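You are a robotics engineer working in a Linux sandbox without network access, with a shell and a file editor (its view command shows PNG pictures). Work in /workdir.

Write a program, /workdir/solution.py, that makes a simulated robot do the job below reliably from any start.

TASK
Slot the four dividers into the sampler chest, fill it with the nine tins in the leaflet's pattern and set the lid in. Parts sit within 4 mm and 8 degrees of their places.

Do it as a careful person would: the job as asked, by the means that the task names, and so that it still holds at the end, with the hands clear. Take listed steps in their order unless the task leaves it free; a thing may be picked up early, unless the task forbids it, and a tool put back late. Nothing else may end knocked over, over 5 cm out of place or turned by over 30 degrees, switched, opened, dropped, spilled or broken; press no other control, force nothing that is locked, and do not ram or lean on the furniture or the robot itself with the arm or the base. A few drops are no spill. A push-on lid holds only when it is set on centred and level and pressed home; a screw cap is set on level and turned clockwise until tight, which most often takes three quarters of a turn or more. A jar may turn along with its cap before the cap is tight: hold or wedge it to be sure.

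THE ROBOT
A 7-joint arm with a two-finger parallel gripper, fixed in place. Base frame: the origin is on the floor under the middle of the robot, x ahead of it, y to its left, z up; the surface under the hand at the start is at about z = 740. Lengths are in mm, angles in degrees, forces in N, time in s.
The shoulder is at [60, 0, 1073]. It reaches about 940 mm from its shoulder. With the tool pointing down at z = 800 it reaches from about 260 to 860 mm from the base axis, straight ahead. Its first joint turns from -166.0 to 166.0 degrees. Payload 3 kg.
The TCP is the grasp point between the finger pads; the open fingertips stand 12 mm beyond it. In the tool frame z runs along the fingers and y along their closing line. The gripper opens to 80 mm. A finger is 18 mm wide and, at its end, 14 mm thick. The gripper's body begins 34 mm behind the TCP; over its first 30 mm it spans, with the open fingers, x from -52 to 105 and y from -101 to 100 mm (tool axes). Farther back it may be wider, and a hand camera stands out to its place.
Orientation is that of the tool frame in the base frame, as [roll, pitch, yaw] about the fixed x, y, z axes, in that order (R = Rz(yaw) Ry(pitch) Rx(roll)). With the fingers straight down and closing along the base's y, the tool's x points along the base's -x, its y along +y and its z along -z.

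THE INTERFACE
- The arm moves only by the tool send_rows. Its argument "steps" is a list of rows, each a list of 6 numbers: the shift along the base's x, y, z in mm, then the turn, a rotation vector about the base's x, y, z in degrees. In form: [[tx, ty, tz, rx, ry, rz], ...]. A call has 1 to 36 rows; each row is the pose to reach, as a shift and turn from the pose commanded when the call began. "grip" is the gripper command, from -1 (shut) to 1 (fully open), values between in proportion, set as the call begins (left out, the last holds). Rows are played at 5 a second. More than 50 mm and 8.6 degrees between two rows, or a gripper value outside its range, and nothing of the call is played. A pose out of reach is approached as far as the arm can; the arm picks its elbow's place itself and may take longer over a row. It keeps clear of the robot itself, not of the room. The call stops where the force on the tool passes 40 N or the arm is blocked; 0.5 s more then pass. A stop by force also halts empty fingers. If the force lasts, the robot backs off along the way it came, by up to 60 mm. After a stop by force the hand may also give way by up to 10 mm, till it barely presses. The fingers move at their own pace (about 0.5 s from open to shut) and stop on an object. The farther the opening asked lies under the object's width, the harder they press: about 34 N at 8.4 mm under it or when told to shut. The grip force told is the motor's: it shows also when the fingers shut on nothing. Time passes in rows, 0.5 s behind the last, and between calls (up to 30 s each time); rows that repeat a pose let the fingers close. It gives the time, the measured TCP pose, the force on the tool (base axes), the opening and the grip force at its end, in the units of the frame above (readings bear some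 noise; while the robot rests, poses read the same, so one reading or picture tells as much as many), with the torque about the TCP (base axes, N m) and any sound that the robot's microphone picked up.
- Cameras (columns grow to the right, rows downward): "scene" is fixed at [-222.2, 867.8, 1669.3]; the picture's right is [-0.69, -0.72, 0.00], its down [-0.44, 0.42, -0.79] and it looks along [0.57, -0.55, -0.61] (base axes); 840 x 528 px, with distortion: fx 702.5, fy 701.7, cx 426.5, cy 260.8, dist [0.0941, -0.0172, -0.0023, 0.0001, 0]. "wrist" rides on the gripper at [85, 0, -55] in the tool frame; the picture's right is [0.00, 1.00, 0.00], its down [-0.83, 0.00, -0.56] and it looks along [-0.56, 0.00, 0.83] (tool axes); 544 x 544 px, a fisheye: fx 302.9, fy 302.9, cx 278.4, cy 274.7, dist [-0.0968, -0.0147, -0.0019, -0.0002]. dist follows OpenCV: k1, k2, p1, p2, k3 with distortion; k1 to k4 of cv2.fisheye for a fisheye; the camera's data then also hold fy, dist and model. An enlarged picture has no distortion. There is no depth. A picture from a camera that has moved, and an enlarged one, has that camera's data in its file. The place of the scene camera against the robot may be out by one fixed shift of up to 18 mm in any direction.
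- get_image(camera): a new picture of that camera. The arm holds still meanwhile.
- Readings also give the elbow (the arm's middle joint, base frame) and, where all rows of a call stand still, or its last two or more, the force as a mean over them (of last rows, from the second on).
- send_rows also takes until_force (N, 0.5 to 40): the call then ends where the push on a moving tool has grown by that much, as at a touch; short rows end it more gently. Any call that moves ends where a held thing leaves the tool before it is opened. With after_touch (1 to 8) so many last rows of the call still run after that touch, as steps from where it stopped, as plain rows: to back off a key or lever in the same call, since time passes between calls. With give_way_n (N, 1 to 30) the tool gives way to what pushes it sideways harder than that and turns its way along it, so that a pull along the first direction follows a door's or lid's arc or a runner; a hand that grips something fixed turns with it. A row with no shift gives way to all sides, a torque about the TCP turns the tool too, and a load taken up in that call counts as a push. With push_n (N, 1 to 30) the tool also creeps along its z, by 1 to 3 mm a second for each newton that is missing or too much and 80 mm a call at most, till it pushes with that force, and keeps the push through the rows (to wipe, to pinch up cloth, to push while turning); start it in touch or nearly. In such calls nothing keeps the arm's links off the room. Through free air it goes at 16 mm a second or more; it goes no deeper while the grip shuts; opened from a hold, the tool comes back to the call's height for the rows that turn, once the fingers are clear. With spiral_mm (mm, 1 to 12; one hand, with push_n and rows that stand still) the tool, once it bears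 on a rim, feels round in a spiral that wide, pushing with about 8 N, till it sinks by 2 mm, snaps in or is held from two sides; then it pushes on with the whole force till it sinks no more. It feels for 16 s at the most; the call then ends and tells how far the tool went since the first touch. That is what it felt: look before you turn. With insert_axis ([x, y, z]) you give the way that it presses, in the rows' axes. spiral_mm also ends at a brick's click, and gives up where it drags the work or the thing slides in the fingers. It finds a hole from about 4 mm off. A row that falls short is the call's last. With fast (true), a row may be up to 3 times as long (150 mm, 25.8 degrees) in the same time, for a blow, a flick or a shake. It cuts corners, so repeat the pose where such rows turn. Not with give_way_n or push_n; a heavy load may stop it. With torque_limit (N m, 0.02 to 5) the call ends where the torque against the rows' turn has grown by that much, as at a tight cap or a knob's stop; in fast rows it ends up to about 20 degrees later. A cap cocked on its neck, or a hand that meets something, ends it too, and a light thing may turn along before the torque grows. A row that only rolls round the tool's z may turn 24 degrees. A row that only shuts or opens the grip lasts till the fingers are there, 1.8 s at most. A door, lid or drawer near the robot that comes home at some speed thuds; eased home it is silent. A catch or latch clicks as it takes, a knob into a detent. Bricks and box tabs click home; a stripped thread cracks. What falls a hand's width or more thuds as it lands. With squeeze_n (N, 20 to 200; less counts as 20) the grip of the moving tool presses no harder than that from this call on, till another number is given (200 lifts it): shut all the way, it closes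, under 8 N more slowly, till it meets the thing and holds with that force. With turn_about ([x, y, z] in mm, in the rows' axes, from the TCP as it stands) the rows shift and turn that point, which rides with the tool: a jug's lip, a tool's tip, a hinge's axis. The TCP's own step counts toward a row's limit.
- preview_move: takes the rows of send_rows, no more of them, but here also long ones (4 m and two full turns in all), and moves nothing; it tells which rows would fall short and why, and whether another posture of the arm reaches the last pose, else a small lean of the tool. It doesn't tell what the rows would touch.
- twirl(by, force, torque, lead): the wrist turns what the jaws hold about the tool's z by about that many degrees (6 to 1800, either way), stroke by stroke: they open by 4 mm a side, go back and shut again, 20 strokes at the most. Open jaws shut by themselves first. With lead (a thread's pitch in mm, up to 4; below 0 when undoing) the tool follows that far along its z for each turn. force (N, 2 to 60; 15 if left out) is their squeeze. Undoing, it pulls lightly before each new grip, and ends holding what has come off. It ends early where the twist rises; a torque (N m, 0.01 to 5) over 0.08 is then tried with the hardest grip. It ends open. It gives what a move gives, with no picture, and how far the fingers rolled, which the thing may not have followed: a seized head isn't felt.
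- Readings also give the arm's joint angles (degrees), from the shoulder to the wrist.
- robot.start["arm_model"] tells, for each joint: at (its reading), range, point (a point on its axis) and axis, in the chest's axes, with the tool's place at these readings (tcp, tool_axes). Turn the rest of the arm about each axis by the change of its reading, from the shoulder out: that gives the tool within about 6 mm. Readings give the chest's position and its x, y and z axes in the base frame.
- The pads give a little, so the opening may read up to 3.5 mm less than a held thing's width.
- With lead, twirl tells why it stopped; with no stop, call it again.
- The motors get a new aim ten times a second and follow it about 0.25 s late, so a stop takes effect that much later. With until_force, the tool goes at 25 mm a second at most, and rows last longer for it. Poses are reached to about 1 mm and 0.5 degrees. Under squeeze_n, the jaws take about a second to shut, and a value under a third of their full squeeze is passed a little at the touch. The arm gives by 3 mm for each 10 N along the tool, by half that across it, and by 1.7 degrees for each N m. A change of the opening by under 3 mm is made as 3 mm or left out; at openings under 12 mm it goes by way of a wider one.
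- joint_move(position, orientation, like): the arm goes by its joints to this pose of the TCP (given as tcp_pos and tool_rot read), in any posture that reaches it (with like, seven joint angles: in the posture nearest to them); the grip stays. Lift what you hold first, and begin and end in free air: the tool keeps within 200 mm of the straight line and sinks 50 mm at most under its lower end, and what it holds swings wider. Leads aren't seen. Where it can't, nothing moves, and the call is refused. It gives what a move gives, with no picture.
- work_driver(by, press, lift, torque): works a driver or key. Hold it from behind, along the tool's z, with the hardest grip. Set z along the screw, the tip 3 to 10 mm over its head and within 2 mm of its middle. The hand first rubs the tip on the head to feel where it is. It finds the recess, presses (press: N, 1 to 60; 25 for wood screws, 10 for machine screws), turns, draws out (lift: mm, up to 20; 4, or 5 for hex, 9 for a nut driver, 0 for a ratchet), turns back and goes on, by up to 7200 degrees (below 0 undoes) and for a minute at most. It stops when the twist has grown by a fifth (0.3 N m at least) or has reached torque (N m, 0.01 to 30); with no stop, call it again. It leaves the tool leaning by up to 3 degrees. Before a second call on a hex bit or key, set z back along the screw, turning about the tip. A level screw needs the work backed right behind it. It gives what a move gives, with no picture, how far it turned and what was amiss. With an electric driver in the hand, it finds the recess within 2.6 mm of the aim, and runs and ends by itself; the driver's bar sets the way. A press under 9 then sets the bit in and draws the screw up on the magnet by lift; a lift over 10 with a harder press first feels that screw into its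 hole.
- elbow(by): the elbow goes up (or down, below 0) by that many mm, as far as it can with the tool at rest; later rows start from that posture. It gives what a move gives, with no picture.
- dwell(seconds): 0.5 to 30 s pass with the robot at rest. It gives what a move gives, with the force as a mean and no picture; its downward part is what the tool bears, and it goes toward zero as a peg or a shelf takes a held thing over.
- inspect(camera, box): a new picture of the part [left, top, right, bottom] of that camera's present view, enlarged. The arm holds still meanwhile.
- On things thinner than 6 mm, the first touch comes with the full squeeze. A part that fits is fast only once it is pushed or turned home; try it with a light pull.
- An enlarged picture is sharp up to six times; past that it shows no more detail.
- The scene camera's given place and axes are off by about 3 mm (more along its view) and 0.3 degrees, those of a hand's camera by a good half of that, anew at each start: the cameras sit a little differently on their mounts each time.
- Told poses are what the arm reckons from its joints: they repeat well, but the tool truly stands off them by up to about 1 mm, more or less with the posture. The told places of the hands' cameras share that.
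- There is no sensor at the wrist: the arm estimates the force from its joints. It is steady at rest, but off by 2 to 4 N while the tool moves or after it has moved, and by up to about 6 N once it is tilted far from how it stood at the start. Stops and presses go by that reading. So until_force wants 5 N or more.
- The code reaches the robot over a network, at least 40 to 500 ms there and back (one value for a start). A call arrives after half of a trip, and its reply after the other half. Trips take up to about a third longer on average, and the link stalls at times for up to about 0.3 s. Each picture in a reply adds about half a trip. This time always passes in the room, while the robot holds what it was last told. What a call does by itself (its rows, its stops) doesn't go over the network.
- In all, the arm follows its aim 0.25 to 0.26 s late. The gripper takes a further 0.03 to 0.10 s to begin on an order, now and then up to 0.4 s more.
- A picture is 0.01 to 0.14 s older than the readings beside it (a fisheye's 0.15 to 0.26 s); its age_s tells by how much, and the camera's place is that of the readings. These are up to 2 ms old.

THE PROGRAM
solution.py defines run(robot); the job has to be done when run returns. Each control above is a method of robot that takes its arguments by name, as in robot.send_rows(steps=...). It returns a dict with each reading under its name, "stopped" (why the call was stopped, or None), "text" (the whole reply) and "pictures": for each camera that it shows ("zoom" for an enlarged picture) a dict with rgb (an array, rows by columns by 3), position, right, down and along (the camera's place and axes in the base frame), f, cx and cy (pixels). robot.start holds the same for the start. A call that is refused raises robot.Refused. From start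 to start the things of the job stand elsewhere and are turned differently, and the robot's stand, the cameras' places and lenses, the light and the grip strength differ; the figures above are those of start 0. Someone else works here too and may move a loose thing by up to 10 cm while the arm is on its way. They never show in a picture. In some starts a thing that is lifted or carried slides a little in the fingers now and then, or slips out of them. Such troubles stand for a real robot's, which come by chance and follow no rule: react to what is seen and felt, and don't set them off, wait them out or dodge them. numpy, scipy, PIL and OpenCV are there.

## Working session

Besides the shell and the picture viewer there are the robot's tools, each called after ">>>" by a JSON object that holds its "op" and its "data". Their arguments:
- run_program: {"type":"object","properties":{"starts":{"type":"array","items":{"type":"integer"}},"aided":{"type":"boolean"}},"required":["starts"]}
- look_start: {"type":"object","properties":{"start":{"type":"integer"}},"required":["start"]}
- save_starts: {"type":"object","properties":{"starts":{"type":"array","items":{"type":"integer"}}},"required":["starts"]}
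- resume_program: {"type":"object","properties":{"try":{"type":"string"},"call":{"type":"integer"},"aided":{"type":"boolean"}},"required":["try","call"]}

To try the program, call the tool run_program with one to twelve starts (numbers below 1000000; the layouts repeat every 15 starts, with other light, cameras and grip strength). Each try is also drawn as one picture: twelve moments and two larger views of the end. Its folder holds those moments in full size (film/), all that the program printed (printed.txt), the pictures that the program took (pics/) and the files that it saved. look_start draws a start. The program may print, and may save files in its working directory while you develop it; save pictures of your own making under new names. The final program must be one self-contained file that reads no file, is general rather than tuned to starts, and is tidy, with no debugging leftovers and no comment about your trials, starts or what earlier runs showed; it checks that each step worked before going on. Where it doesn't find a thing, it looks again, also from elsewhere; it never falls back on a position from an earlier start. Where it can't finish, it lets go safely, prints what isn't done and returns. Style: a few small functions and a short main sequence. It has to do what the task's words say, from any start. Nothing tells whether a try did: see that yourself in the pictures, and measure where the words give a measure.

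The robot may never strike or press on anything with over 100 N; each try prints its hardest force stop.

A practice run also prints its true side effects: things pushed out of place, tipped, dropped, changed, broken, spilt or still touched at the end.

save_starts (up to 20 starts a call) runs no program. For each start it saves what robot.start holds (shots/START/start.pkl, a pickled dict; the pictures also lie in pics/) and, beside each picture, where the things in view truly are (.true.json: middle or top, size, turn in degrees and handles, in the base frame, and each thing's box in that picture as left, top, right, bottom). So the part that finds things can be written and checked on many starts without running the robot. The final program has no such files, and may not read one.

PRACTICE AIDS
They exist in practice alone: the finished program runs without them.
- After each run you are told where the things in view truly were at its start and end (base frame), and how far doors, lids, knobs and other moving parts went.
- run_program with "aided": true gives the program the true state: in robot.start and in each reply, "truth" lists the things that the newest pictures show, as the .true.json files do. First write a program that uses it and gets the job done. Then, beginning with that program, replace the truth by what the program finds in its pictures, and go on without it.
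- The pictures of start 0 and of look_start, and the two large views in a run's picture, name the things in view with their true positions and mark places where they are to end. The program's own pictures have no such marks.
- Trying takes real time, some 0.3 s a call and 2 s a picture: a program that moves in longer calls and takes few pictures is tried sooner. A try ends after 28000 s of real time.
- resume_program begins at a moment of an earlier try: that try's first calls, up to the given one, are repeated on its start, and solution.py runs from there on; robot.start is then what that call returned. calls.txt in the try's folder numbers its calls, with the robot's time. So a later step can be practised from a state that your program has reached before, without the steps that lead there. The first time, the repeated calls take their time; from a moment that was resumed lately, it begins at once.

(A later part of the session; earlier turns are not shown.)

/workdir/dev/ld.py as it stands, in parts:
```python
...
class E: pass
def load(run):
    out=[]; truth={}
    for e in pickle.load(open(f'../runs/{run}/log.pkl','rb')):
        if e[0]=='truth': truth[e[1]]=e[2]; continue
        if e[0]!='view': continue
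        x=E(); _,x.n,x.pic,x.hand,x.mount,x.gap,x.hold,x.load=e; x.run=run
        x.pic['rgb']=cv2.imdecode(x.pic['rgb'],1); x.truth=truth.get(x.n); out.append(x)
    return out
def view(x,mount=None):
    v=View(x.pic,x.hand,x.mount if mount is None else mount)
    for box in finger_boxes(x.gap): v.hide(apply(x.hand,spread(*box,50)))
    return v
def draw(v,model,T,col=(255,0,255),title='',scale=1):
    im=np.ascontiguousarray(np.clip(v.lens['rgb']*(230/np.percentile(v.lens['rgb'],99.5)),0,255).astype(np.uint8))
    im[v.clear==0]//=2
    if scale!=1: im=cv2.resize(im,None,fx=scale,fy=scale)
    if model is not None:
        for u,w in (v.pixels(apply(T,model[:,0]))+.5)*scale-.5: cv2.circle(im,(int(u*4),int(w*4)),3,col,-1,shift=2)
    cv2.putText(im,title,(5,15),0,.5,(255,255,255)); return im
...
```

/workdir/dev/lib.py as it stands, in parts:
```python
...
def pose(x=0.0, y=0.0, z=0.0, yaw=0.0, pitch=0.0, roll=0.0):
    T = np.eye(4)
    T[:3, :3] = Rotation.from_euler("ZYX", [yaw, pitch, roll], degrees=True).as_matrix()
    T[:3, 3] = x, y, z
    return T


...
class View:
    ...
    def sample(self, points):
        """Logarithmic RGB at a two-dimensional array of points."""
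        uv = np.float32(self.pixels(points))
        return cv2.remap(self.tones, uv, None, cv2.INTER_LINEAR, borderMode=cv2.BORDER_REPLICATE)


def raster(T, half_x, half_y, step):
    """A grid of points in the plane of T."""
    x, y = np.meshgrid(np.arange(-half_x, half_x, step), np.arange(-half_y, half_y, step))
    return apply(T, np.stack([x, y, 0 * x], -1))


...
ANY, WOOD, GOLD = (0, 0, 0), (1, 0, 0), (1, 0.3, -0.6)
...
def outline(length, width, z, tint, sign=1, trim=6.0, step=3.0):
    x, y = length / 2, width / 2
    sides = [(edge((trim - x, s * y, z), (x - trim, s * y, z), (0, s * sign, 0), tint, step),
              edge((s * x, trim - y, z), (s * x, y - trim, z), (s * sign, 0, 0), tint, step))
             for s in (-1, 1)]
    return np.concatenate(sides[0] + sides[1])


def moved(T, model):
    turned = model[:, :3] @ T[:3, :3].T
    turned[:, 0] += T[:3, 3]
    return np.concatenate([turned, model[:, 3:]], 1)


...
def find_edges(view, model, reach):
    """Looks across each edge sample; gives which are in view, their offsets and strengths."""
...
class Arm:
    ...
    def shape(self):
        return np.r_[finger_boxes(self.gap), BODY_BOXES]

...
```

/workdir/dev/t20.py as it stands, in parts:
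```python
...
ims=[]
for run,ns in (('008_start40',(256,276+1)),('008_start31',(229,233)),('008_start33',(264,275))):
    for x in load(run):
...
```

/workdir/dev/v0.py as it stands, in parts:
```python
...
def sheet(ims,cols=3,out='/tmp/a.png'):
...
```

>>> {"op": "run_program", "data": {"starts": [45,46,47,48,49,50,51,52,53,54,56,57], "aided": true}}

```text
start 45: the program ran to its end; ended at 281 s after 144 calls; force stops 0; side effects: none; picture: runs/009_start45/film.png
truly, at the start (base frame, mm): sampler chest middle [590.0, 199.0, 776.0], turned -82.0 degrees; long divider middle [537.0, 431.0, 774.0], turned -92.0 degrees; short divider middle [457.0, 433.0, 774.0], turned -92.0 degrees; long divider middle [577.0, 429.0, 774.0], turned -92.0 degrees; short divider middle [497.0, 432.0, 774.0], turned -92.0 degrees; sampler tin middle [768.0, 95.0, 769.0], turned -6.0 degrees; sampler tin middle [451.0, -35.0, 769.0], turned 129.0 degrees; sampler tin middle [576.0, -282.0, 769.0], turned -25.0 degrees; sampler tin middle [581.0, -112.0, 769.0], turned -23.0 degrees; sampler tin middle [657.0, -43.0, 769.0], turned -166.0 degrees; sampler tin middle [552.0, -198.0, 769.0], turned -74.0 degrees; sampler tin middle [688.0, -268.0, 769.0], turned -114.0 degrees; sampler tin middle [565.0, 37.0, 769.0], turned -142.0 degrees; sampler tin middle [749.0, -122.0, 769.0], turned -150.0 degrees; chest lid middle [725.0, 471.0, 755.0], turned -47.0 degrees; divider stand middle [517.0, 431.0, 751.0], turned -92.0 degrees
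truly, at the end (base frame, mm): sampler chest middle [590.0, 199.0, 776.0], turned -82.0 degrees; long divider middle [613.0, 202.0, 771.0], turned -82.0 degrees; short divider middle [586.0, 227.0, 771.0], turned -172.0 degrees; long divider middle [567.0, 196.0, 771.0], turned -82.0 degrees; short divider middle [541.0, 409.0, 763.0], turned -99.0 degrees; sampler tin middle [768.0, 95.0, 769.0], turned -6.0 degrees; sampler tin middle [451.0, -35.0, 769.0], turned 129.0 degrees; sampler tin middle [576.0, -282.0, 769.0], turned -25.0 degrees; sampler tin middle [768.0, 18.0, 760.0], turned -108.0 degrees; sampler tin middle [657.0, -43.0, 769.0], turned -166.0 degrees; sampler tin middle [466.0, -179.0, 760.0], turned -91.0 degrees; sampler tin middle [688.0, -268.0, 769.0], turned -114.0 degrees; sampler tin middle [565.0, 37.0, 769.0], turned -142.0 degrees; sampler tin middle [749.0, -122.0, 769.0], turned -150.0 degrees; chest lid middle [730.0, 313.0, 755.0], turned -66.0 degrees; leaflet middle [954.0, 111.0, 873.0], turned -90.0 degrees

start 46: the program ran to its end; ended at 153 s after 86 calls; force stops 0; side effects: none; picture: runs/009_start46/film.png
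truly, at the start (base frame, mm): sampler chest middle [535.0, 615.0, 776.0], turned -149.0 degrees; long divider middle [204.0, 700.0, 774.0], turned -35.0 degrees; short divider middle [159.0, 634.0, 774.0], turned -35.0 degrees; long divider middle [227.0, 732.0, 774.0], turned -35.0 degrees; short divider middle [181.0, 667.0, 774.0], turned -35.0 degrees; sampler tin middle [709.0, 370.0, 769.0], turned -23.0 degrees; sampler tin middle [628.0, 315.0, 769.0], turned -134.0 degrees; sampler tin middle [605.0, 435.0, 769.0], turned 95.0 degrees; sampler tin middle [662.0, 479.0, 769.0], turned 131.0 degrees; sampler tin middle [484.0, 299.0, 769.0], turned 20.0 degrees; sampler tin middle [757.0, 496.0, 769.0], turned -52.0 degrees; sampler tin middle [411.0, 403.0, 769.0], turned -140.0 degrees; sampler tin middle [566.0, 230.0, 769.0], turned 174.0 degrees; sampler tin middle [364.0, 530.0, 769.0], turned 20.0 degrees; chest lid middle [380.0, 803.0, 755.0], turned 179.0 degrees; divider stand middle [193.0, 683.0, 751.0], turned -35.0 degrees
truly, at the end (base frame, mm): sampler chest middle [536.0, 615.0, 776.0], turned -149.0 degrees; long divider middle [524.0, 635.0, 771.0], turned -149.0 degrees; short divider middle [368.0, 654.0, 741.0], turned -55.0 degrees; long divider middle [548.0, 595.0, 771.0], turned -149.0 degrees; short divider middle [182.0, 668.0, 774.0], turned -35.0 degrees; sampler tin middle [709.0, 370.0, 769.0], turned -23.0 degrees; sampler tin middle [628.0, 315.0, 769.0], turned -134.0 degrees; sampler tin middle [605.0, 435.0, 769.0], turned 95.0 degrees; sampler tin middle [662.0, 479.0, 769.0], turned 131.0 degrees; sampler tin middle [507.0, 344.0, 769.0], turned 34.0 degrees; sampler tin middle [757.0, 496.0, 769.0], turned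 -52.0 degrees; sampler tin middle [411.0, 403.0, 769.0], turned -140.0 degrees; sampler tin middle [566.0, 230.0, 769.0], turned 174.0 degrees; sampler tin middle [364.0, 530.0, 769.0], turned 20.0 degrees; chest lid middle [380.0, 803.0, 755.0], turned 179.0 degrees
no grip takes a lid to its place

start 47: the program ran to its end; ended at 95 s after 53 calls; force stops 0; side effects: none; picture: runs/009_start47/film.png
truly, at the start (base frame, mm): sampler chest middle [408.0, 613.0, 776.0], turned -171.0 degrees; long divider middle [81.0, 659.0, 774.0], turned -43.0 degrees; short divider middle [27.0, 600.0, 774.0], turned -43.0 degrees; long divider middle [108.0, 688.0, 774.0], turned -43.0 degrees; short divider middle [54.0, 630.0, 774.0], turned -43.0 degrees; sampler tin middle [453.0, 274.0, 769.0], turned 6.0 degrees; sampler tin middle [266.0, 474.0, 769.0], turned -119.0 degrees; sampler tin middle [455.0, 412.0, 769.0], turned 171.0 degrees; sampler tin middle [672.0, 217.0, 769.0], turned 176.0 degrees; sampler tin middle [360.0, 255.0, 769.0], turned -116.0 degrees; sampler tin middle [550.0, 164.0, 769.0], turned -176.0 degrees; sampler tin middle [582.0, 317.0, 769.0], turned -61.0 degrees; sampler tin middle [567.0, 467.0, 769.0], turned -40.0 degrees; sampler tin middle [316.0, 356.0, 769.0], turned -139.0 degrees; chest lid middle [262.0, 826.0, 755.0], turned 132.0 degrees
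truly, at the end (base frame, mm): sampler chest middle [408.0, 613.0, 776.0], turned -171.0 degrees; long divider middle [405.0, 636.0, 771.0], turned -171.0 degrees; short divider middle [27.0, 600.0, 774.0], turned -43.0 degrees; long divider middle [163.0, 711.0, 741.0], turned -59.0 degrees; short divider middle [54.0, 630.0, 774.0], turned -43.0 degrees; sampler tin middle [453.0, 274.0, 769.0], turned 6.0 degrees; sampler tin middle [266.0, 474.0, 769.0], turned -119.0 degrees; sampler tin middle [455.0, 412.0, 769.0], turned 171.0 degrees; sampler tin middle [672.0, 217.0, 769.0], turned 176.0 degrees; sampler tin middle [360.0, 255.0, 769.0], turned -116.0 degrees; sampler tin middle [479.0, 163.0, 769.0], turned -178.0 degrees; sampler tin middle [582.0, 317.0, 769.0], turned -61.0 degrees; sampler tin middle [567.0, 467.0, 769.0], turned -40.0 degrees; sampler tin middle [316.0, 356.0, 769.0], turned -139.0 degrees; chest lid middle [262.0, 826.0, 755.0], turned 132.0 degrees
the red tin is not where it stood

start 48: the program ran to its end; ended at 93 s after 49 calls; force stops 0; side effects: none; picture: runs/009_start48/film.png
truly, at the start (base frame, mm): sampler chest middle [417.0, 472.0, 776.0], turned -45.0 degrees; long divider middle [146.0, 612.0, 774.0], turned -16.0 degrees; short divider middle [124.0, 535.0, 774.0], turned -16.0 degrees; long divider middle [157.0, 651.0, 774.0], turned -16.0 degrees; short divider middle [135.0, 573.0, 774.0], turned -16.0 degrees; sampler tin middle [792.0, 351.0, 769.0], turned 69.0 degrees; sampler tin middle [644.0, 466.0, 769.0], turned 137.0 degrees; sampler tin middle [536.0, 281.0, 769.0], turned -41.0 degrees; sampler tin middle [687.0, 275.0, 769.0], turned 81.0 degrees; sampler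 tin middle [485.0, 330.0, 769.0], turned 34.0 degrees; sampler tin middle [488.0, 144.0, 769.0], turned 95.0 degrees; sampler tin middle [550.0, 385.0, 769.0], turned -94.0 degrees; sampler tin middle [267.0, 454.0, 769.0], turned 130.0 degrees; sampler tin middle [523.0, 563.0, 769.0], turned -107.0 degrees; chest lid middle [293.0, 742.0, 755.0], turned 141.0 degrees; divider stand middle [140.0, 593.0, 751.0], turned -16.0 degrees
truly, at the end (base frame, mm): sampler chest middle [417.0, 472.0, 776.0], turned -45.0 degrees; long divider middle [433.0, 489.0, 771.0], turned -45.0 degrees; short divider middle [124.0, 535.0, 774.0], turned -16.0 degrees; long divider middle [159.0, 649.0, 774.0], turned -16.0 degrees; short divider middle [135.0, 574.0, 774.0], turned -16.0 degrees; sampler tin middle [792.0, 351.0, 769.0], turned 69.0 degrees; sampler tin middle [644.0, 466.0, 769.0], turned 137.0 degrees; sampler tin middle [536.0, 281.0, 769.0], turned -41.0 degrees; sampler tin middle [687.0, 275.0, 769.0], turned 81.0 degrees; sampler tin middle [485.0, 330.0, 769.0], turned 34.0 degrees; sampler tin middle [488.0, 144.0, 769.0], turned 95.0 degrees; sampler tin middle [550.0, 385.0, 769.0], turned -94.0 degrees; sampler tin middle [267.0, 454.0, 769.0], turned 130.0 degrees; sampler tin middle [523.0, 563.0, 769.0], turned -107.0 degrees; chest lid middle [293.0, 742.0, 755.0], turned 141.0 degrees; divider stand middle [140.0, 593.0, 751.0], turned -16.0 degrees
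long divider: the long divider left the fingers
long divider: the long divider is not where it stood
the long divider could not be put in

start 49: the program ran to its end; ended at 156 s after 88 calls; force stops 0; side effects: none; picture: runs/009_start49/film.png
truly, at the start (base frame, mm): sampler chest middle [391.0, 502.0, 776.0], turned -40.0 degrees; long divider middle [95.0, 661.0, 774.0], turned -36.0 degrees; short divider middle [48.0, 596.0, 774.0], turned -36.0 degrees; long divider middle [119.0, 693.0, 774.0], turned -36.0 degrees; short divider middle [72.0, 628.0, 774.0], turned -36.0 degrees; sampler tin middle [587.0, 470.0, 769.0], turned 171.0 degrees; sampler tin middle [331.0, 363.0, 769.0], turned 117.0 degrees; sampler tin middle [744.0, 328.0, 769.0], turned 120.0 degrees; sampler tin middle [535.0, 405.0, 769.0], turned 166.0 degrees; sampler tin middle [657.0, 419.0, 769.0], turned -180.0 degrees; sampler tin middle [515.0, 210.0, 769.0], turned -16.0 degrees; sampler tin middle [230.0, 453.0, 769.0], turned 29.0 degrees; sampler tin middle [687.0, 163.0, 769.0], turned 19.0 degrees; sampler tin middle [482.0, 665.0, 769.0], turned -107.0 degrees; chest lid middle [272.0, 755.0, 755.0], turned 82.0 degrees; divider stand middle [83.0, 644.0, 751.0], turned -36.0 degrees
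truly, at the end (base frame, mm): sampler chest middle [392.0, 499.0, 776.0], turned -40.0 degrees; long divider middle [90.0, 640.0, 775.0], turned -36.0 degrees; short divider middle [48.0, 596.0, 774.0], turned -36.0 degrees; long divider middle [119.0, 693.0, 774.0], turned -36.0 degrees; short divider middle [71.0, 627.0, 774.0], turned -36.0 degrees; sampler tin middle [524.0, 549.0, 769.0], turned 168.0 degrees; sampler tin middle [331.0, 363.0, 769.0], turned 117.0 degrees; sampler tin middle [416.0, 454.0, 774.0], turned 167.0 degrees; sampler tin middle [535.0, 405.0, 769.0], turned 166.0 degrees; sampler tin middle [603.0, 522.0, 760.0], turned -99.0 degrees; sampler tin middle [515.0, 210.0, 769.0], turned -16.0 degrees; sampler tin middle [230.0, 453.0, 769.0], turned 29.0 degrees; sampler tin middle [687.0, 163.0, 769.0], turned 19.0 degrees; sampler tin middle [482.0, 665.0, 769.0], turned -107.0 degrees; chest lid middle [322.0, 696.0, 755.0], turned 52.0 degrees; leaflet middle [599.0, 781.0, 873.0], turned -44.0 degrees

start 50: the program ran to its end; ended at 105 s after 55 calls; force stops 0; side effects: chest tin on the floor; picture: runs/009_start50/film.png
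truly, at the start (base frame, mm): sampler chest middle [508.0, 407.0, 776.0], turned -154.0 degrees; long divider middle [176.0, 533.0, 774.0], turned -33.0 degrees; short divider middle [132.0, 466.0, 774.0], turned -33.0 degrees; long divider middle [197.0, 566.0, 774.0], turned -33.0 degrees; short divider middle [154.0, 499.0, 774.0], turned -33.0 degrees; sampler tin middle [629.0, 169.0, 769.0], turned 69.0 degrees; sampler tin middle [547.0, 207.0, 769.0], turned -55.0 degrees; sampler tin middle [779.0, 63.0, 769.0], turned 158.0 degrees; sampler tin middle [572.0, 30.0, 769.0], turned -145.0 degrees; sampler tin middle [793.0, 261.0, 769.0], turned -146.0 degrees; sampler tin middle [487.0, 80.0, 769.0], turned -47.0 degrees; sampler tin middle [326.0, 267.0, 769.0], turned -100.0 degrees; sampler tin middle [445.0, 234.0, 769.0], turned 3.0 degrees; sampler tin middle [655.0, 273.0, 769.0], turned 118.0 degrees; chest lid middle [401.0, 701.0, 755.0], turned 9.0 degrees; divider stand middle [165.0, 516.0, 751.0], turned -33.0 degrees
truly, at the end (base frame, mm): sampler chest middle [508.0, 407.0, 776.0], turned -154.0 degrees; long divider middle [231.0, 490.0, 761.0], turned -40.0 degrees; short divider middle [132.0, 465.0, 774.0], turned -33.0 degrees; long divider middle [198.0, 567.0, 774.0], turned -33.0 degrees; short divider middle [154.0, 499.0, 774.0], turned -33.0 degrees; sampler tin middle [629.0, 169.0, 769.0], turned 69.0 degrees; sampler tin middle [547.0, 207.0, 769.0], turned -55.0 degrees; sampler tin middle [779.0, 63.0, 769.0], turned 158.0 degrees; sampler tin middle [448.0, -230.0, 29.0], turned 170.0 degrees; sampler tin middle [793.0, 261.0, 769.0], turned -146.0 degrees; sampler tin middle [487.0, 80.0, 769.0], turned -47.0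 degrees; sampler tin middle [326.0, 267.0, 769.0], turned -100.0 degrees; sampler tin middle [445.0, 234.0, 769.0], turned 3.0 degrees; sampler tin middle [655.0, 273.0, 769.0], turned 118.0 degrees; chest lid middle [401.0, 701.0, 755.0], turned 9.0 degrees; divider stand middle [164.0, 516.0, 751.0], turned -33.0 degrees
the lid is not where it stood

start 51: the program ran to its end; ended at 130 s after 66 calls; force stops 0; side effects: none; picture: runs/009_start51/film.png
truly, at the start (base frame, mm): sampler chest middle [601.0, -383.0, 776.0], turned 123.0 degrees; long divider middle [737.0, -133.0, 774.0], turned -106.0 degrees; short divider middle [661.0, -110.0, 774.0], turned -106.0 degrees; long divider middle [776.0, -144.0, 774.0], turned -106.0 degrees; short divider middle [699.0, -122.0, 774.0], turned -106.0 degrees; sampler tin middle [474.0, -243.0, 769.0], turned -163.0 degrees; sampler tin middle [577.0, -181.0, 769.0], turned -117.0 degrees; sampler tin middle [402.0, -318.0, 769.0], turned -36.0 degrees; sampler tin middle [218.0, -546.0, 769.0], turned 96.0 degrees; sampler tin middle [605.0, -680.0, 769.0], turned 156.0 degrees; sampler tin middle [321.0, -470.0, 769.0], turned 16.0 degrees; sampler tin middle [410.0, -426.0, 769.0], turned -135.0 degrees; sampler tin middle [299.0, -582.0, 769.0], turned -165.0 degrees; sampler tin middle [448.0, -643.0, 769.0], turned -42.0 degrees; chest lid middle [856.0, -280.0, 755.0], turned -44.0 degrees; divider stand middle [718.0, -127.0, 751.0], turned -106.0 degrees
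truly, at the end (base frame, mm): sampler chest middle [601.0, -383.0, 776.0], turned 122.0 degrees; long divider middle [620.0, -371.0, 771.0], turned 122.0 degrees; short divider middle [676.0, -85.0, 763.0], turned -106.0 degrees; long divider middle [581.0, -396.0, 771.0], turned 122.0 degrees; short divider middle [699.0, -122.0, 774.0], turned -106.0 degrees; sampler tin middle [474.0, -243.0, 769.0], turned -163.0 degrees; sampler tin middle [577.0, -181.0, 769.0], turned -117.0 degrees; sampler tin middle [218.0, -546.0, 769.0], turned 96.0 degrees; sampler tin middle [605.0, -680.0, 769.0], turned 156.0 degrees; sampler tin middle [321.0, -470.0, 769.0], turned 16.0 degrees; sampler tin middle [299.0, -582.0, 769.0], turned -165.0 degrees; sampler tin middle [448.0, -643.0, 769.0], turned -42.0 degrees; chest lid middle [856.0, -280.0, 755.0], turned -44.0 degrees; divider stand middle [717.0, -127.0, 751.0], turned -106.0 degrees
short divider: the short divider left the fingers
short divider: the short divider is not where it stood
the short divider could not be put in

start 52: the program ran to its end; ended at 107 s after 55 calls; force stops 0; side effects: none; picture: runs/009_start52/film.png
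truly, at the start (base frame, mm): sampler chest middle [408.0, 466.0, 776.0], turned -42.0 degrees; long divider middle [199.0, 609.0, 774.0], turned -18.0 degrees; short divider middle [175.0, 533.0, 774.0], turned -18.0 degrees; long divider middle [211.0, 647.0, 774.0], turned -18.0 degrees; short divider middle [187.0, 571.0, 774.0], turned -18.0 degrees; sampler tin middle [551.0, 158.0, 769.0], turned -78.0 degrees; sampler tin middle [432.0, 273.0, 769.0], turned 93.0 degrees; sampler tin middle [652.0, 358.0, 769.0], turned 79.0 degrees; sampler tin middle [284.0, 390.0, 769.0], turned -90.0 degrees; sampler tin middle [607.0, 74.0, 769.0], turned 31.0 degrees; sampler tin middle [575.0, 415.0, 769.0], turned -57.0 degrees; sampler tin middle [637.0, 479.0, 769.0], turned -86.0 degrees; sampler tin middle [668.0, 217.0, 769.0], turned -57.0 degrees; sampler tin middle [537.0, 595.0, 769.0], turned 11.0 degrees; chest lid middle [365.0, 725.0, 755.0], turned -46.0 degrees
truly, at the end (base frame, mm): sampler chest middle [408.0, 466.0, 776.0], turned -42.0 degrees; long divider middle [255.0, 599.0, 763.0], turned -13.0 degrees; short divider middle [175.0, 533.0, 774.0], turned -18.0 degrees; long divider middle [212.0, 648.0, 774.0], turned -18.0 degrees; short divider middle [187.0, 571.0, 774.0], turned -18.0 degrees; sampler tin middle [551.0, 158.0, 769.0], turned -78.0 degrees; sampler tin middle [513.0, 527.0, 760.0], turned -6.0 degrees; sampler tin middle [284.0, 390.0, 769.0], turned -90.0 degrees; sampler tin middle [607.0, 74.0, 769.0], turned 31.0 degrees; sampler tin middle [575.0, 415.0, 769.0], turned -57.0 degrees; sampler tin middle [637.0, 479.0, 769.0], turned -86.0 degrees; sampler tin middle [668.0, 217.0, 769.0], turned -57.0 degrees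; sampler tin middle [537.0, 595.0, 769.0], turned 11.0 degrees; chest lid middle [365.0, 725.0, 755.0], turned -46.0 degrees; divider stand middle [193.0, 590.0, 751.0], turned -18.0 degrees; leaflet middle [678.0, 687.0, 873.0], turned -44.0 degrees
the lid is not where it stood

start 53: the program ran to its end; ended at 164 s after 92 calls; force stops 0; side effects: none; picture: runs/009_start53/film.png
truly, at the start (base frame, mm): sampler chest middle [476.0, 570.0, 776.0], turned 177.0 degrees; long divider middle [151.0, 689.0, 774.0], turned -35.0 degrees; short divider middle [105.0, 623.0, 774.0], turned -35.0 degrees; long divider middle [174.0, 721.0, 774.0], turned -35.0 degrees; short divider middle [128.0, 656.0, 774.0], turned -35.0 degrees; sampler tin middle [282.0, 498.0, 769.0], turned 173.0 degrees; sampler tin middle [625.0, 413.0, 769.0], turned 137.0 degrees; sampler tin middle [531.0, 336.0, 769.0], turned 113.0 degrees; sampler tin middle [608.0, 283.0, 769.0], turned 129.0 degrees; sampler tin middle [676.0, 340.0, 769.0], turned 13.0 degrees; sampler tin middle [721.0, 417.0, 769.0], turned -85.0 degrees; sampler tin middle [602.0, 162.0, 769.0], turned 9.0 degrees; sampler tin middle [831.0, 310.0, 769.0], turned 168.0 degrees; sampler tin middle [431.0, 324.0, 769.0], turned 164.0 degrees; chest lid middle [307.0, 833.0, 755.0], turned 72.0 degrees
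truly, at the end (base frame, mm): sampler chest middle [476.0, 570.0, 776.0], turned 177.0 degrees; long divider middle [159.0, 707.0, 775.0], turned -35.0 degrees; short divider middle [105.0, 623.0, 774.0], turned -35.0 degrees; long divider middle [175.0, 723.0, 774.0], turned -35.0 degrees; short divider middle [128.0, 656.0, 774.0], turned -35.0 degrees; sampler tin middle [443.0, 576.0, 774.0], turned -107.0 degrees; sampler tin middle [513.0, 587.0, 765.0], turned 65.0 degrees; sampler tin middle [531.0, 336.0, 769.0], turned 113.0 degrees; sampler tin middle [608.0, 283.0, 769.0], turned 129.0 degrees; sampler tin middle [676.0, 340.0, 769.0], turned 13.0 degrees; sampler tin middle [721.0, 417.0, 769.0], turned -85.0 degrees; sampler tin middle [602.0, 162.0, 769.0], turned 9.0 degrees; sampler tin middle [831.0, 310.0, 769.0], turned 168.0 degrees; sampler tin middle [431.0, 324.0, 769.0], turned 164.0 degrees; chest lid middle [354.0, 782.0, 755.0], turned 20.0 degrees; leaflet middle [691.0, 745.0, 873.0], turned -47.0 degrees

start 54: the program ran to its end; ended at 94 s after 53 calls; force stops 0; side effects: none; picture: runs/009_start54/film.png
truly, at the start (base frame, mm): sampler chest middle [322.0, 634.0, 776.0], turned 143.0 degrees; long divider middle [86.0, 568.0, 774.0], turned -47.0 degrees; short divider middle [28.0, 513.0, 774.0], turned -47.0 degrees; long divider middle [115.0, 596.0, 774.0], turned -47.0 degrees; short divider middle [57.0, 541.0, 774.0], turned -47.0 degrees; sampler tin middle [220.0, 513.0, 769.0], turned 30.0 degrees; sampler tin middle [444.0, 370.0, 769.0], turned -133.0 degrees; sampler tin middle [409.0, 482.0, 769.0], turned -103.0 degrees; sampler tin middle [598.0, 367.0, 769.0], turned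 26.0 degrees; sampler tin middle [712.0, 283.0, 769.0], turned -129.0 degrees; sampler tin middle [526.0, 553.0, 769.0], turned -17.0 degrees; sampler tin middle [350.0, 378.0, 769.0], turned -57.0 degrees; sampler tin middle [599.0, 218.0, 769.0], turned 96.0 degrees; sampler tin middle [458.0, 199.0, 769.0], turned -112.0 degrees; chest lid middle [147.0, 839.0, 755.0], turned 37.0 degrees
truly, at the end (base frame, mm): sampler chest middle [322.0, 634.0, 776.0], turned 143.0 degrees; long divider middle [336.0, 653.0, 771.0], turned -37.0 degrees; short divider middle [27.0, 514.0, 774.0], turned -47.0 degrees; long divider middle [146.0, 603.0, 766.0], turned -46.0 degrees; short divider middle [57.0, 541.0, 774.0], turned -47.0 degrees; sampler tin middle [220.0, 513.0, 769.0], turned 30.0 degrees; sampler tin middle [444.0, 370.0, 769.0], turned -133.0 degrees; sampler tin middle [409.0, 482.0, 769.0], turned -103.0 degrees; sampler tin middle [598.0, 367.0, 769.0], turned 26.0 degrees; sampler tin middle [712.0, 283.0, 769.0], turned -129.0 degrees; sampler tin middle [526.0, 553.0, 769.0], turned -17.0 degrees; sampler tin middle [350.0, 378.0, 769.0], turned -57.0 degrees; sampler tin middle [531.0, 266.0, 769.0], turned 97.0 degrees; sampler tin middle [458.0, 199.0, 769.0], turned -112.0 degrees; chest lid middle [147.0, 839.0, 755.0], turned 37.0 degrees; samples carton middle [866.0, 456.0, 805.0], turned -48.0 degrees
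the red tin is not where it stood

start 56: the program ran to its end; ended at 190 s after 105 calls; force stops 0; side effects: none; picture: runs/009_start56/film.png
truly, at the start (base frame, mm): sampler chest middle [372.0, 593.0, 776.0], turned -145.0 degrees; long divider middle [131.0, 713.0, 774.0], turned -44.0 degrees; short divider middle [76.0, 655.0, 774.0], turned -44.0 degrees; long divider middle [158.0, 742.0, 774.0], turned -44.0 degrees; short divider middle [103.0, 684.0, 774.0], turned -44.0 degrees; sampler tin middle [560.0, 611.0, 769.0], turned -45.0 degrees; sampler tin middle [335.0, 395.0, 769.0], turned -105.0 degrees; sampler tin middle [408.0, 312.0, 769.0], turned -5.0 degrees; sampler tin middle [692.0, 279.0, 769.0], turned 49.0 degrees; sampler tin middle [805.0, 274.0, 769.0], turned -143.0 degrees; sampler tin middle [460.0, 382.0, 769.0], turned 17.0 degrees; sampler tin middle [682.0, 422.0, 769.0], turned -29.0 degrees; sampler tin middle [511.0, 268.0, 769.0], turned 152.0 degrees; sampler tin middle [512.0, 510.0, 769.0], turned 180.0 degrees; chest lid middle [278.0, 794.0, 755.0], turned -51.0 degrees; divider stand middle [117.0, 698.0, 751.0], turned -44.0 degrees
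truly, at the end (base frame, mm): sampler chest middle [372.0, 593.0, 776.0], turned -145.0 degrees; long divider middle [358.0, 613.0, 771.0], turned -145.0 degrees; short divider middle [75.0, 655.0, 774.0], turned -44.0 degrees; long divider middle [206.0, 639.0, 742.0], turned -122.0 degrees; short divider middle [103.0, 684.0, 774.0], turned -44.0 degrees; sampler tin middle [560.0, 611.0, 769.0], turned -45.0 degrees; sampler tin middle [230.0, 474.0, 760.0], turned -102.0 degrees; sampler tin middle [408.0, 312.0, 769.0], turned -5.0 degrees; sampler tin middle [740.0, 292.0, 769.0], turned 49.0 degrees; sampler tin middle [805.0, 274.0, 769.0], turned -143.0 degrees; sampler tin middle [460.0, 382.0, 769.0], turned 17.0 degrees; sampler tin middle [682.0, 422.0, 769.0], turned -29.0 degrees; sampler tin middle [511.0, 268.0, 769.0], turned 152.0 degrees; sampler tin middle [512.0, 510.0, 769.0], turned 180.0 degrees; chest lid middle [295.0, 760.0, 757.0], turned -65.0 degrees; divider stand middle [117.0, 698.0, 751.0], turned -44.0 degrees

start 57: the program ran to its end; ended at 192 s after 105 calls; force stops 0; side effects: none; picture: runs/009_start57/film.png
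truly, at the start (base frame, mm): sampler chest middle [496.0, 516.0, 776.0], turned 122.0 degrees; long divider middle [208.0, 547.0, 774.0], turned -29.0 degrees; short divider middle [169.0, 477.0, 774.0], turned -29.0 degrees; long divider middle [227.0, 582.0, 774.0], turned -29.0 degrees; short divider middle [188.0, 512.0, 774.0], turned -29.0 degrees; sampler tin middle [675.0, 172.0, 769.0], turned 24.0 degrees; sampler tin middle [569.0, 252.0, 769.0], turned 30.0 degrees; sampler tin middle [754.0, 246.0, 769.0], turned 59.0 degrees; sampler tin middle [453.0, 291.0, 769.0], turned 3.0 degrees; sampler tin middle [578.0, 135.0, 769.0], turned -176.0 degrees; sampler tin middle [556.0, 354.0, 769.0], turned 62.0 degrees; sampler tin middle [772.0, 91.0, 769.0], turned -154.0 degrees; sampler tin middle [736.0, 358.0, 769.0], turned -81.0 degrees; sampler tin middle [315.0, 432.0, 769.0], turned -70.0 degrees; chest lid middle [331.0, 736.0, 755.0], turned -109.0 degrees; divider stand middle [198.0, 529.0, 751.0], turned -29.0 degrees
truly, at the end (base frame, mm): sampler chest middle [496.0, 517.0, 776.0], turned 122.0 degrees; long divider middle [516.0, 530.0, 771.0], turned -58.0 degrees; short divider middle [169.0, 477.0, 774.0], turned -29.0 degrees; long divider middle [268.0, 612.0, 741.0], turned -32.0 degrees; short divider middle [188.0, 511.0, 774.0], turned -29.0 degrees; sampler tin middle [684.0, 416.0, 765.0], turned -20.0 degrees; sampler tin middle [569.0, 252.0, 769.0], turned 30.0 degrees; sampler tin middle [754.0, 246.0, 769.0], turned 59.0 degrees; sampler tin middle [453.0, 291.0, 769.0], turned 3.0 degrees; sampler tin middle [578.0, 135.0, 769.0], turned -176.0 degrees; sampler tin middle [556.0, 354.0, 769.0], turned 62.0 degrees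; sampler tin middle [772.0, 91.0, 769.0], turned -154.0 degrees; sampler tin middle [776.0, 391.0, 760.0], turned -93.0 degrees; sampler tin middle [315.0, 432.0, 769.0], turned -70.0 degrees; chest lid middle [421.0, 654.0, 794.0], turned -58.0 degrees; leaflet middle [716.0, 677.0, 873.0], turned -45.0 degrees
```

```bash
cd /workdir/dev && cat > drops.py <<'E'
from ld import *
import os
def drops():
    out=[]
    for d in sorted(glob.glob('../runs/009_*')):
        run=os.path.basename(d); L=load(run)
        for e in pickle.load(open(d+'/log.pkl','rb')):
            if e[0]!='drop': continue
            x=E(); _,x.n,x.name,x.last,x.parts,x.chest,x.rack,x.placed,x.fixtures=e; x.run=run
            x.views=[v for v in L if v.n>x.n][:4]
            if len(x.views)==4: out.append(x)
    return out
if __name__=='__main__':
    D=drops()
    print(len(D),[(x.run[-2:],x.name) for x in D])
    print(D[0].views[0].truth[1])
    ims=[]
    for x in D:
        if 'divider' in x.name: ims.append(cv2.resize(draw(view(x.views[1]),None,None,title=x.run)[20:400,60:490],None,fx=1,fy=1))
    sheet(ims,4)
E
python3 drops.py; grep -h "left the tool" ../runs/009_start{48,51}/trace.txt | cut -c1-220;  grep -B3 "left the tool" ../runs/009_start{48,51}/trace.txt | cut -c1-200
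```

```text
28 [('45', 'short divider'), ('45', 'red tin'), ('45', 'lid'), ('45', 'red tin'), ('46', 'short divider'), ('46', 'yellow tin'), ('47', 'long divider'), ('49', 'long divider'), ('49', 'yellow tin'), ('49', 'lid'), ('49', 'green tin'), ('50', 'long divider'), ('50', 'red tin'), ('52', 'long divider'), ('52', 'green tin'), ('53', 'long divider'), ('53', 'red tin'), ('53', 'lid'), ('53', 'yellow tin'), ('54', 'long divider'), ('56', 'long divider'), ('56', 'red tin'), ('56', 'lid'), ('56', 'red tin'), ('57', 'long divider'), ('57', 'red tin'), ('57', 'lid'), ('57', 'yellow tin')]
{'name': 'long divider', 'centre': [614.0, 202.0, 771.0], 'size': [173.0, 3.0, 52.0], 'yaw': -82.0, 'tilt': 0, 'foot_top_z': [745.0, 797.0]}
  #39 t71.7 6rows {} -> [157.2, 651.0, 875.8] [180.0, -0.2, -15.7] F [-0.8, 1.7, 0.2] gap 0.0 stopped in row 6: the held thing left the tool; the commanded pose is now the measured one 
  #56 t109.0 6rows {} -> [659.2, -109.0, 875.8] [-179.9, -0.2, -105.9] F [0.0, 0.3, 0.0] gap 0.0 stopped in row 6: the held thing left the tool; the commanded pose is now the measured one 
../runs/009_start48/trace.txt-  #36 t66.2 1rows {} -> [157.0, 651.2, 832.0] [-180.0, -0.2, -15.2] F [0.0, 2.0, 1.9] gap 21.1  
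../runs/009_start48/trace.txt-  #37 t68.7 9rows {'until_force': 10} -> [157.4, 651.1, 792.1] [-180.0, -0.2, -15.2] F [-0.3, 1.4, -0.2] gap 21.1  
../runs/009_start48/trace.txt-  #38 t69.7 1rows {'grip': -1.0} -> [157.3, 651.0, 791.9] [180.0, -0.2, -15.7] F [-0.6, 0.8, -0.1] gap 2.9  
../runs/009_start48/trace.txt:  #39 t71.7 6rows {} -> [157.2, 651.0, 875.8] [180.0, -0.2, -15.7] F [-0.8, 1.7, 0.2] gap 0.0 stopped in row 6: the held thing left the tool; the commanded pose is now th
--
../runs/009_start51/trace.txt-  #53 t103.3 1rows {} -> [659.1, -108.7, 832.6] [-179.9, 0.1, -105.9] F [-0.3, -0.5, 1.1] gap 20.9  
../runs/009_start51/trace.txt-  #54 t105.8 9rows {'until_force': 10} -> [659.4, -108.8, 792.1] [-179.9, 0.2, -105.9] F [-0.8, -0.1, 0.7] gap 20.9  
../runs/009_start51/trace.txt-  #55 t106.9 1rows {'grip': -1.0} -> [659.4, -108.7, 792.0] [-180.0, -0.2, -105.9] F [-0.6, 0.7, 0.3] gap 2.9  
../runs/009_start51/trace.txt:  #56 t109.0 6rows {} -> [659.2, -109.0, 875.8] [-179.9, -0.2, -105.9] F [0.0, 0.3, 0.0] gap 0.0 stopped in row 6: the held thing left the tool; the commanded pose is now
```

View /tmp/a.png

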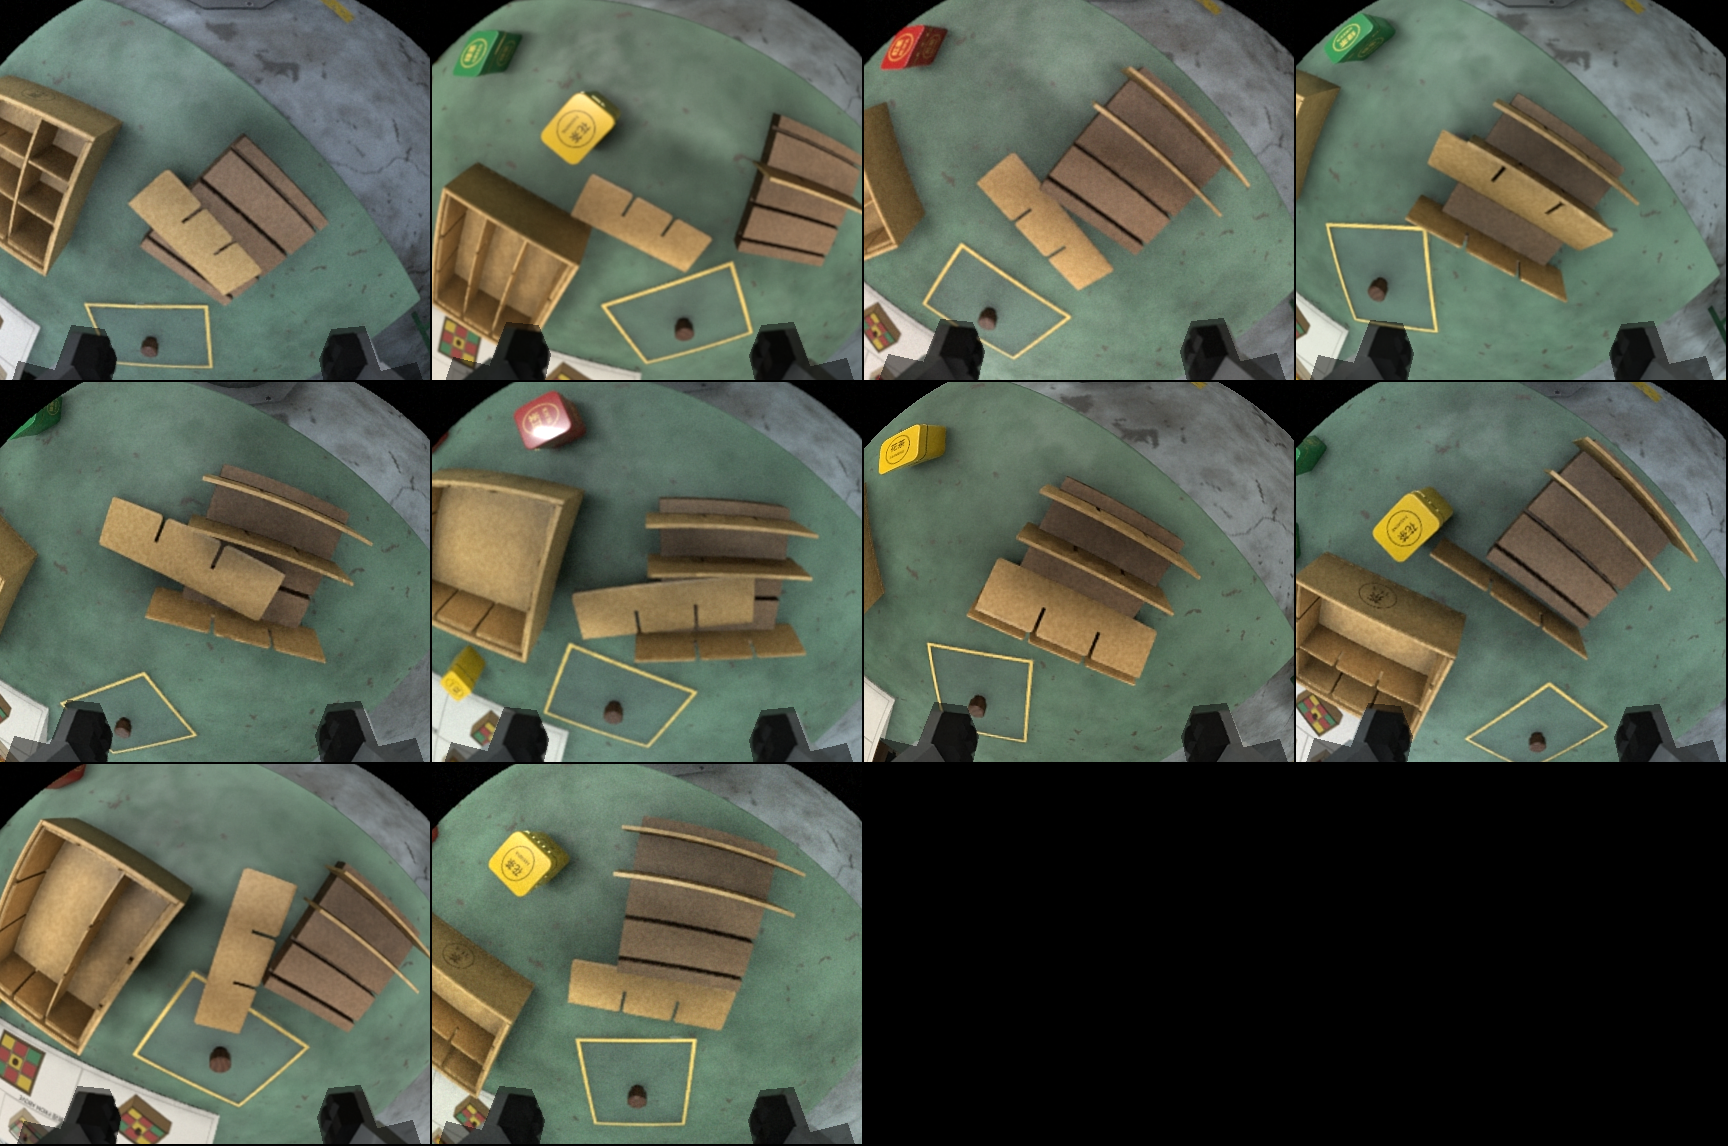

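```bash
cd /workdir/dev && cat > t21.py <<'E'
from drops import *
def panel(v,T,hx,hy,title,W=400):
    res=2*max(hx,hy)/W
    im=np.exp(v.sample(raster(T,hx,hy,res)))[::-1]-8
    im=np.ascontiguousarray(np.clip(im*(220/np.percentile(im,99)),0,255).astype(np.uint8))
    st=5 if hx<60 else 10
    for x in range(-int(hx//st)*st,int(hx),st):
        u=int((x+hx)/res); cv2.line(im,(u,0),(u,8 if x%(2*st) else 14),(255,255,255))
        if x%(2*st)==0: im[::5,u]=(0,255,255)
    for y in range(-int(hy//st)*st,int(hy),st):
        u=im.shape[0]-1-int((y+hy)/res); cv2.line(im,(0,u),(8 if y%(2*st) else 14,u),(255,255,255))
        if y%(2*st)==0: im[u,::5]=(0,255,255)
    cv2.putText(im,title,(20,28),0,.45,(255,255,255)); return im
if __name__=='__main__':
  ims=[]
  for run,n in (('008_start31',223),('008_start31',229),('008_start33',264),('008_start36',238),('008_start36',244)):
    x=[x for x in load(run) if x.n==n][0]; v=view(x)
    if x.load: T=x.hand@np.linalg.inv(x.hold)
    else:
        t=min([t for t in x.truth if t['name']=='sampler tin'],key=lambda t:np.linalg.norm(x.hand[:2,3]-t['centre'][:2])); T=pose(*t['centre'][:2],740,t['yaw'])
    eye=(v.seat@v.mount)[:3,3]
    F=max((T@pose(yaw=k*90)@pose(0,-(20,25)[k%2],29,roll=90) for k in range(4)),key=lambda F:F[:3,2]@(eye-F[:3,3]))
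    ims.append(panel(v,F,35,35,f'{run} {n}'))
  D=drops()
  for i,t in ((4,'short divider'),(6,'long divider')):
    d=D[i]; x=d.views[1]; t=[q for q in x.truth if q['name']==t and q['centre'][2]<750][0]
    ims.append(panel(view(x),pose(*t['centre'][:2],743,t['yaw']),100,100,d.run))
  x=[x for x in load('008_start33') if x.n==275][0]; t=[q for q in x.truth if q['name']=='chest lid'][0]; print(t)
  ims.append(panel(view(x),pose(*t['centre'][:2],744,t['yaw']),100,100,'lid'))
  sheet(ims,4)
E
python3 t21.py
```

```text
{'name': 'chest lid', 'centre': [293.0, 742.0, 755.0], 'size': [173.0, 143.0, 30.0], 'yaw': 141.0, 'tilt': 0, 'foot_top_z': [740.0, 770.0]}
```

View /tmp/a.png

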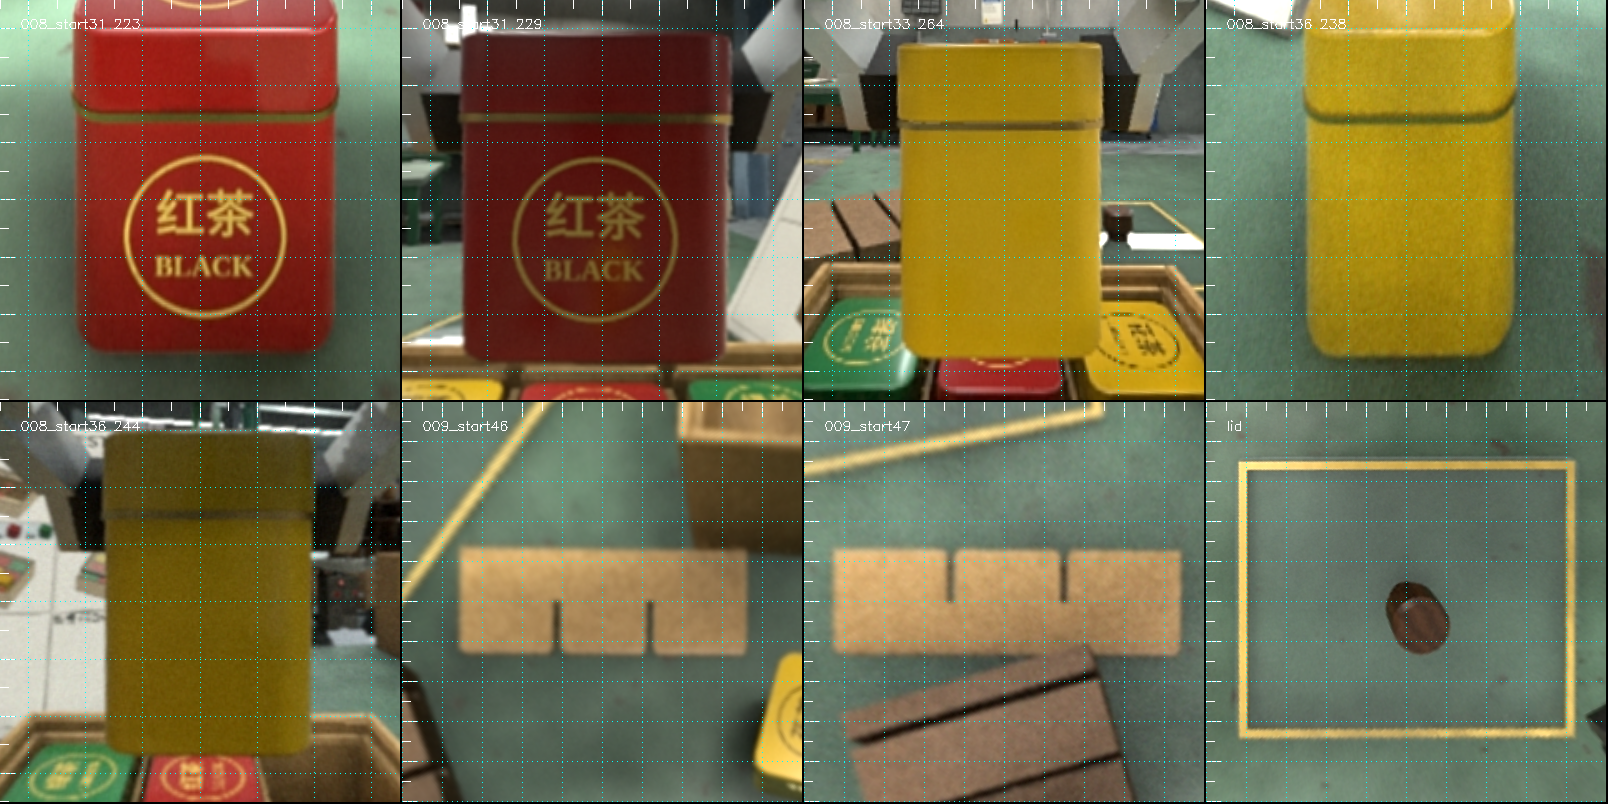

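```bash
cd /workdir/dev && cat > t22.py <<'E'
from ld import *
import os
for d in sorted(glob.glob('../runs/00[89]*')):
    run=os.path.basename(d)
    for x in load(run):
        t=[q for q in x.truth or [] if q['name']=='chest lid']
        if not t: continue
        t=t[0]
        if t['tilt']>1 or np.linalg.norm(x.hand[:3,3]-t['centre'])>110: continue
        v=view(x); T=pose(*t['centre'][:2],t['foot_top_z'][0],t['yaw'])
        out=[]
        for a,b,s in((168,138,1),(160,130,-1)):
            m=outline(a,b,4,GOLD,s); seen,off,st=find_edges(v,moved(T,m),4)
            ok=seen&(st>.1)
            for ax,L in((0,a),(1,b)):
                out.append(L+s*sum(np.median(off[ok&(m[:,1,ax]*k>0)]) if (ok&(m[:,1,ax]*k>0)).sum()>3 else np.nan for k in(1,-1)))
        print(run,x.n,x.load,round(x.hand[2,3]-T[2,3]),np.array(out))
E
python3 t22.py
```

```text
008_start30 239 None 105 [170.54 140.41 160.24 129.44]
008_start30 245 lid 22 [173.51    nan 164.16 130.51]
008_start30 247 lid 22 [171.48    nan 161.9  128.51]
008_start33 275 None 104 [168.41 138.37 159.18 129.29]
008_start33 285 None 104 [168.38 138.46 159.09 129.26]
009_start45 108 None 106 [171.41 140.63 161.86 130.89]
009_start49 54 None 106 [170.63 140.52 160.86 130.71]
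009_start50 55 None 103 [170.01 140.05 160.7  130.71]
009_start52 55 None 105 [170.33 139.85 160.12 129.84]
009_start53 56 None 107 [169.94 140.03 161.49 131.46]
009_start56 71 None 106 [170.7  140.73 161.39 130.88]
009_start57 71 None 105 [170.55 140.38 160.2  131.03]
```

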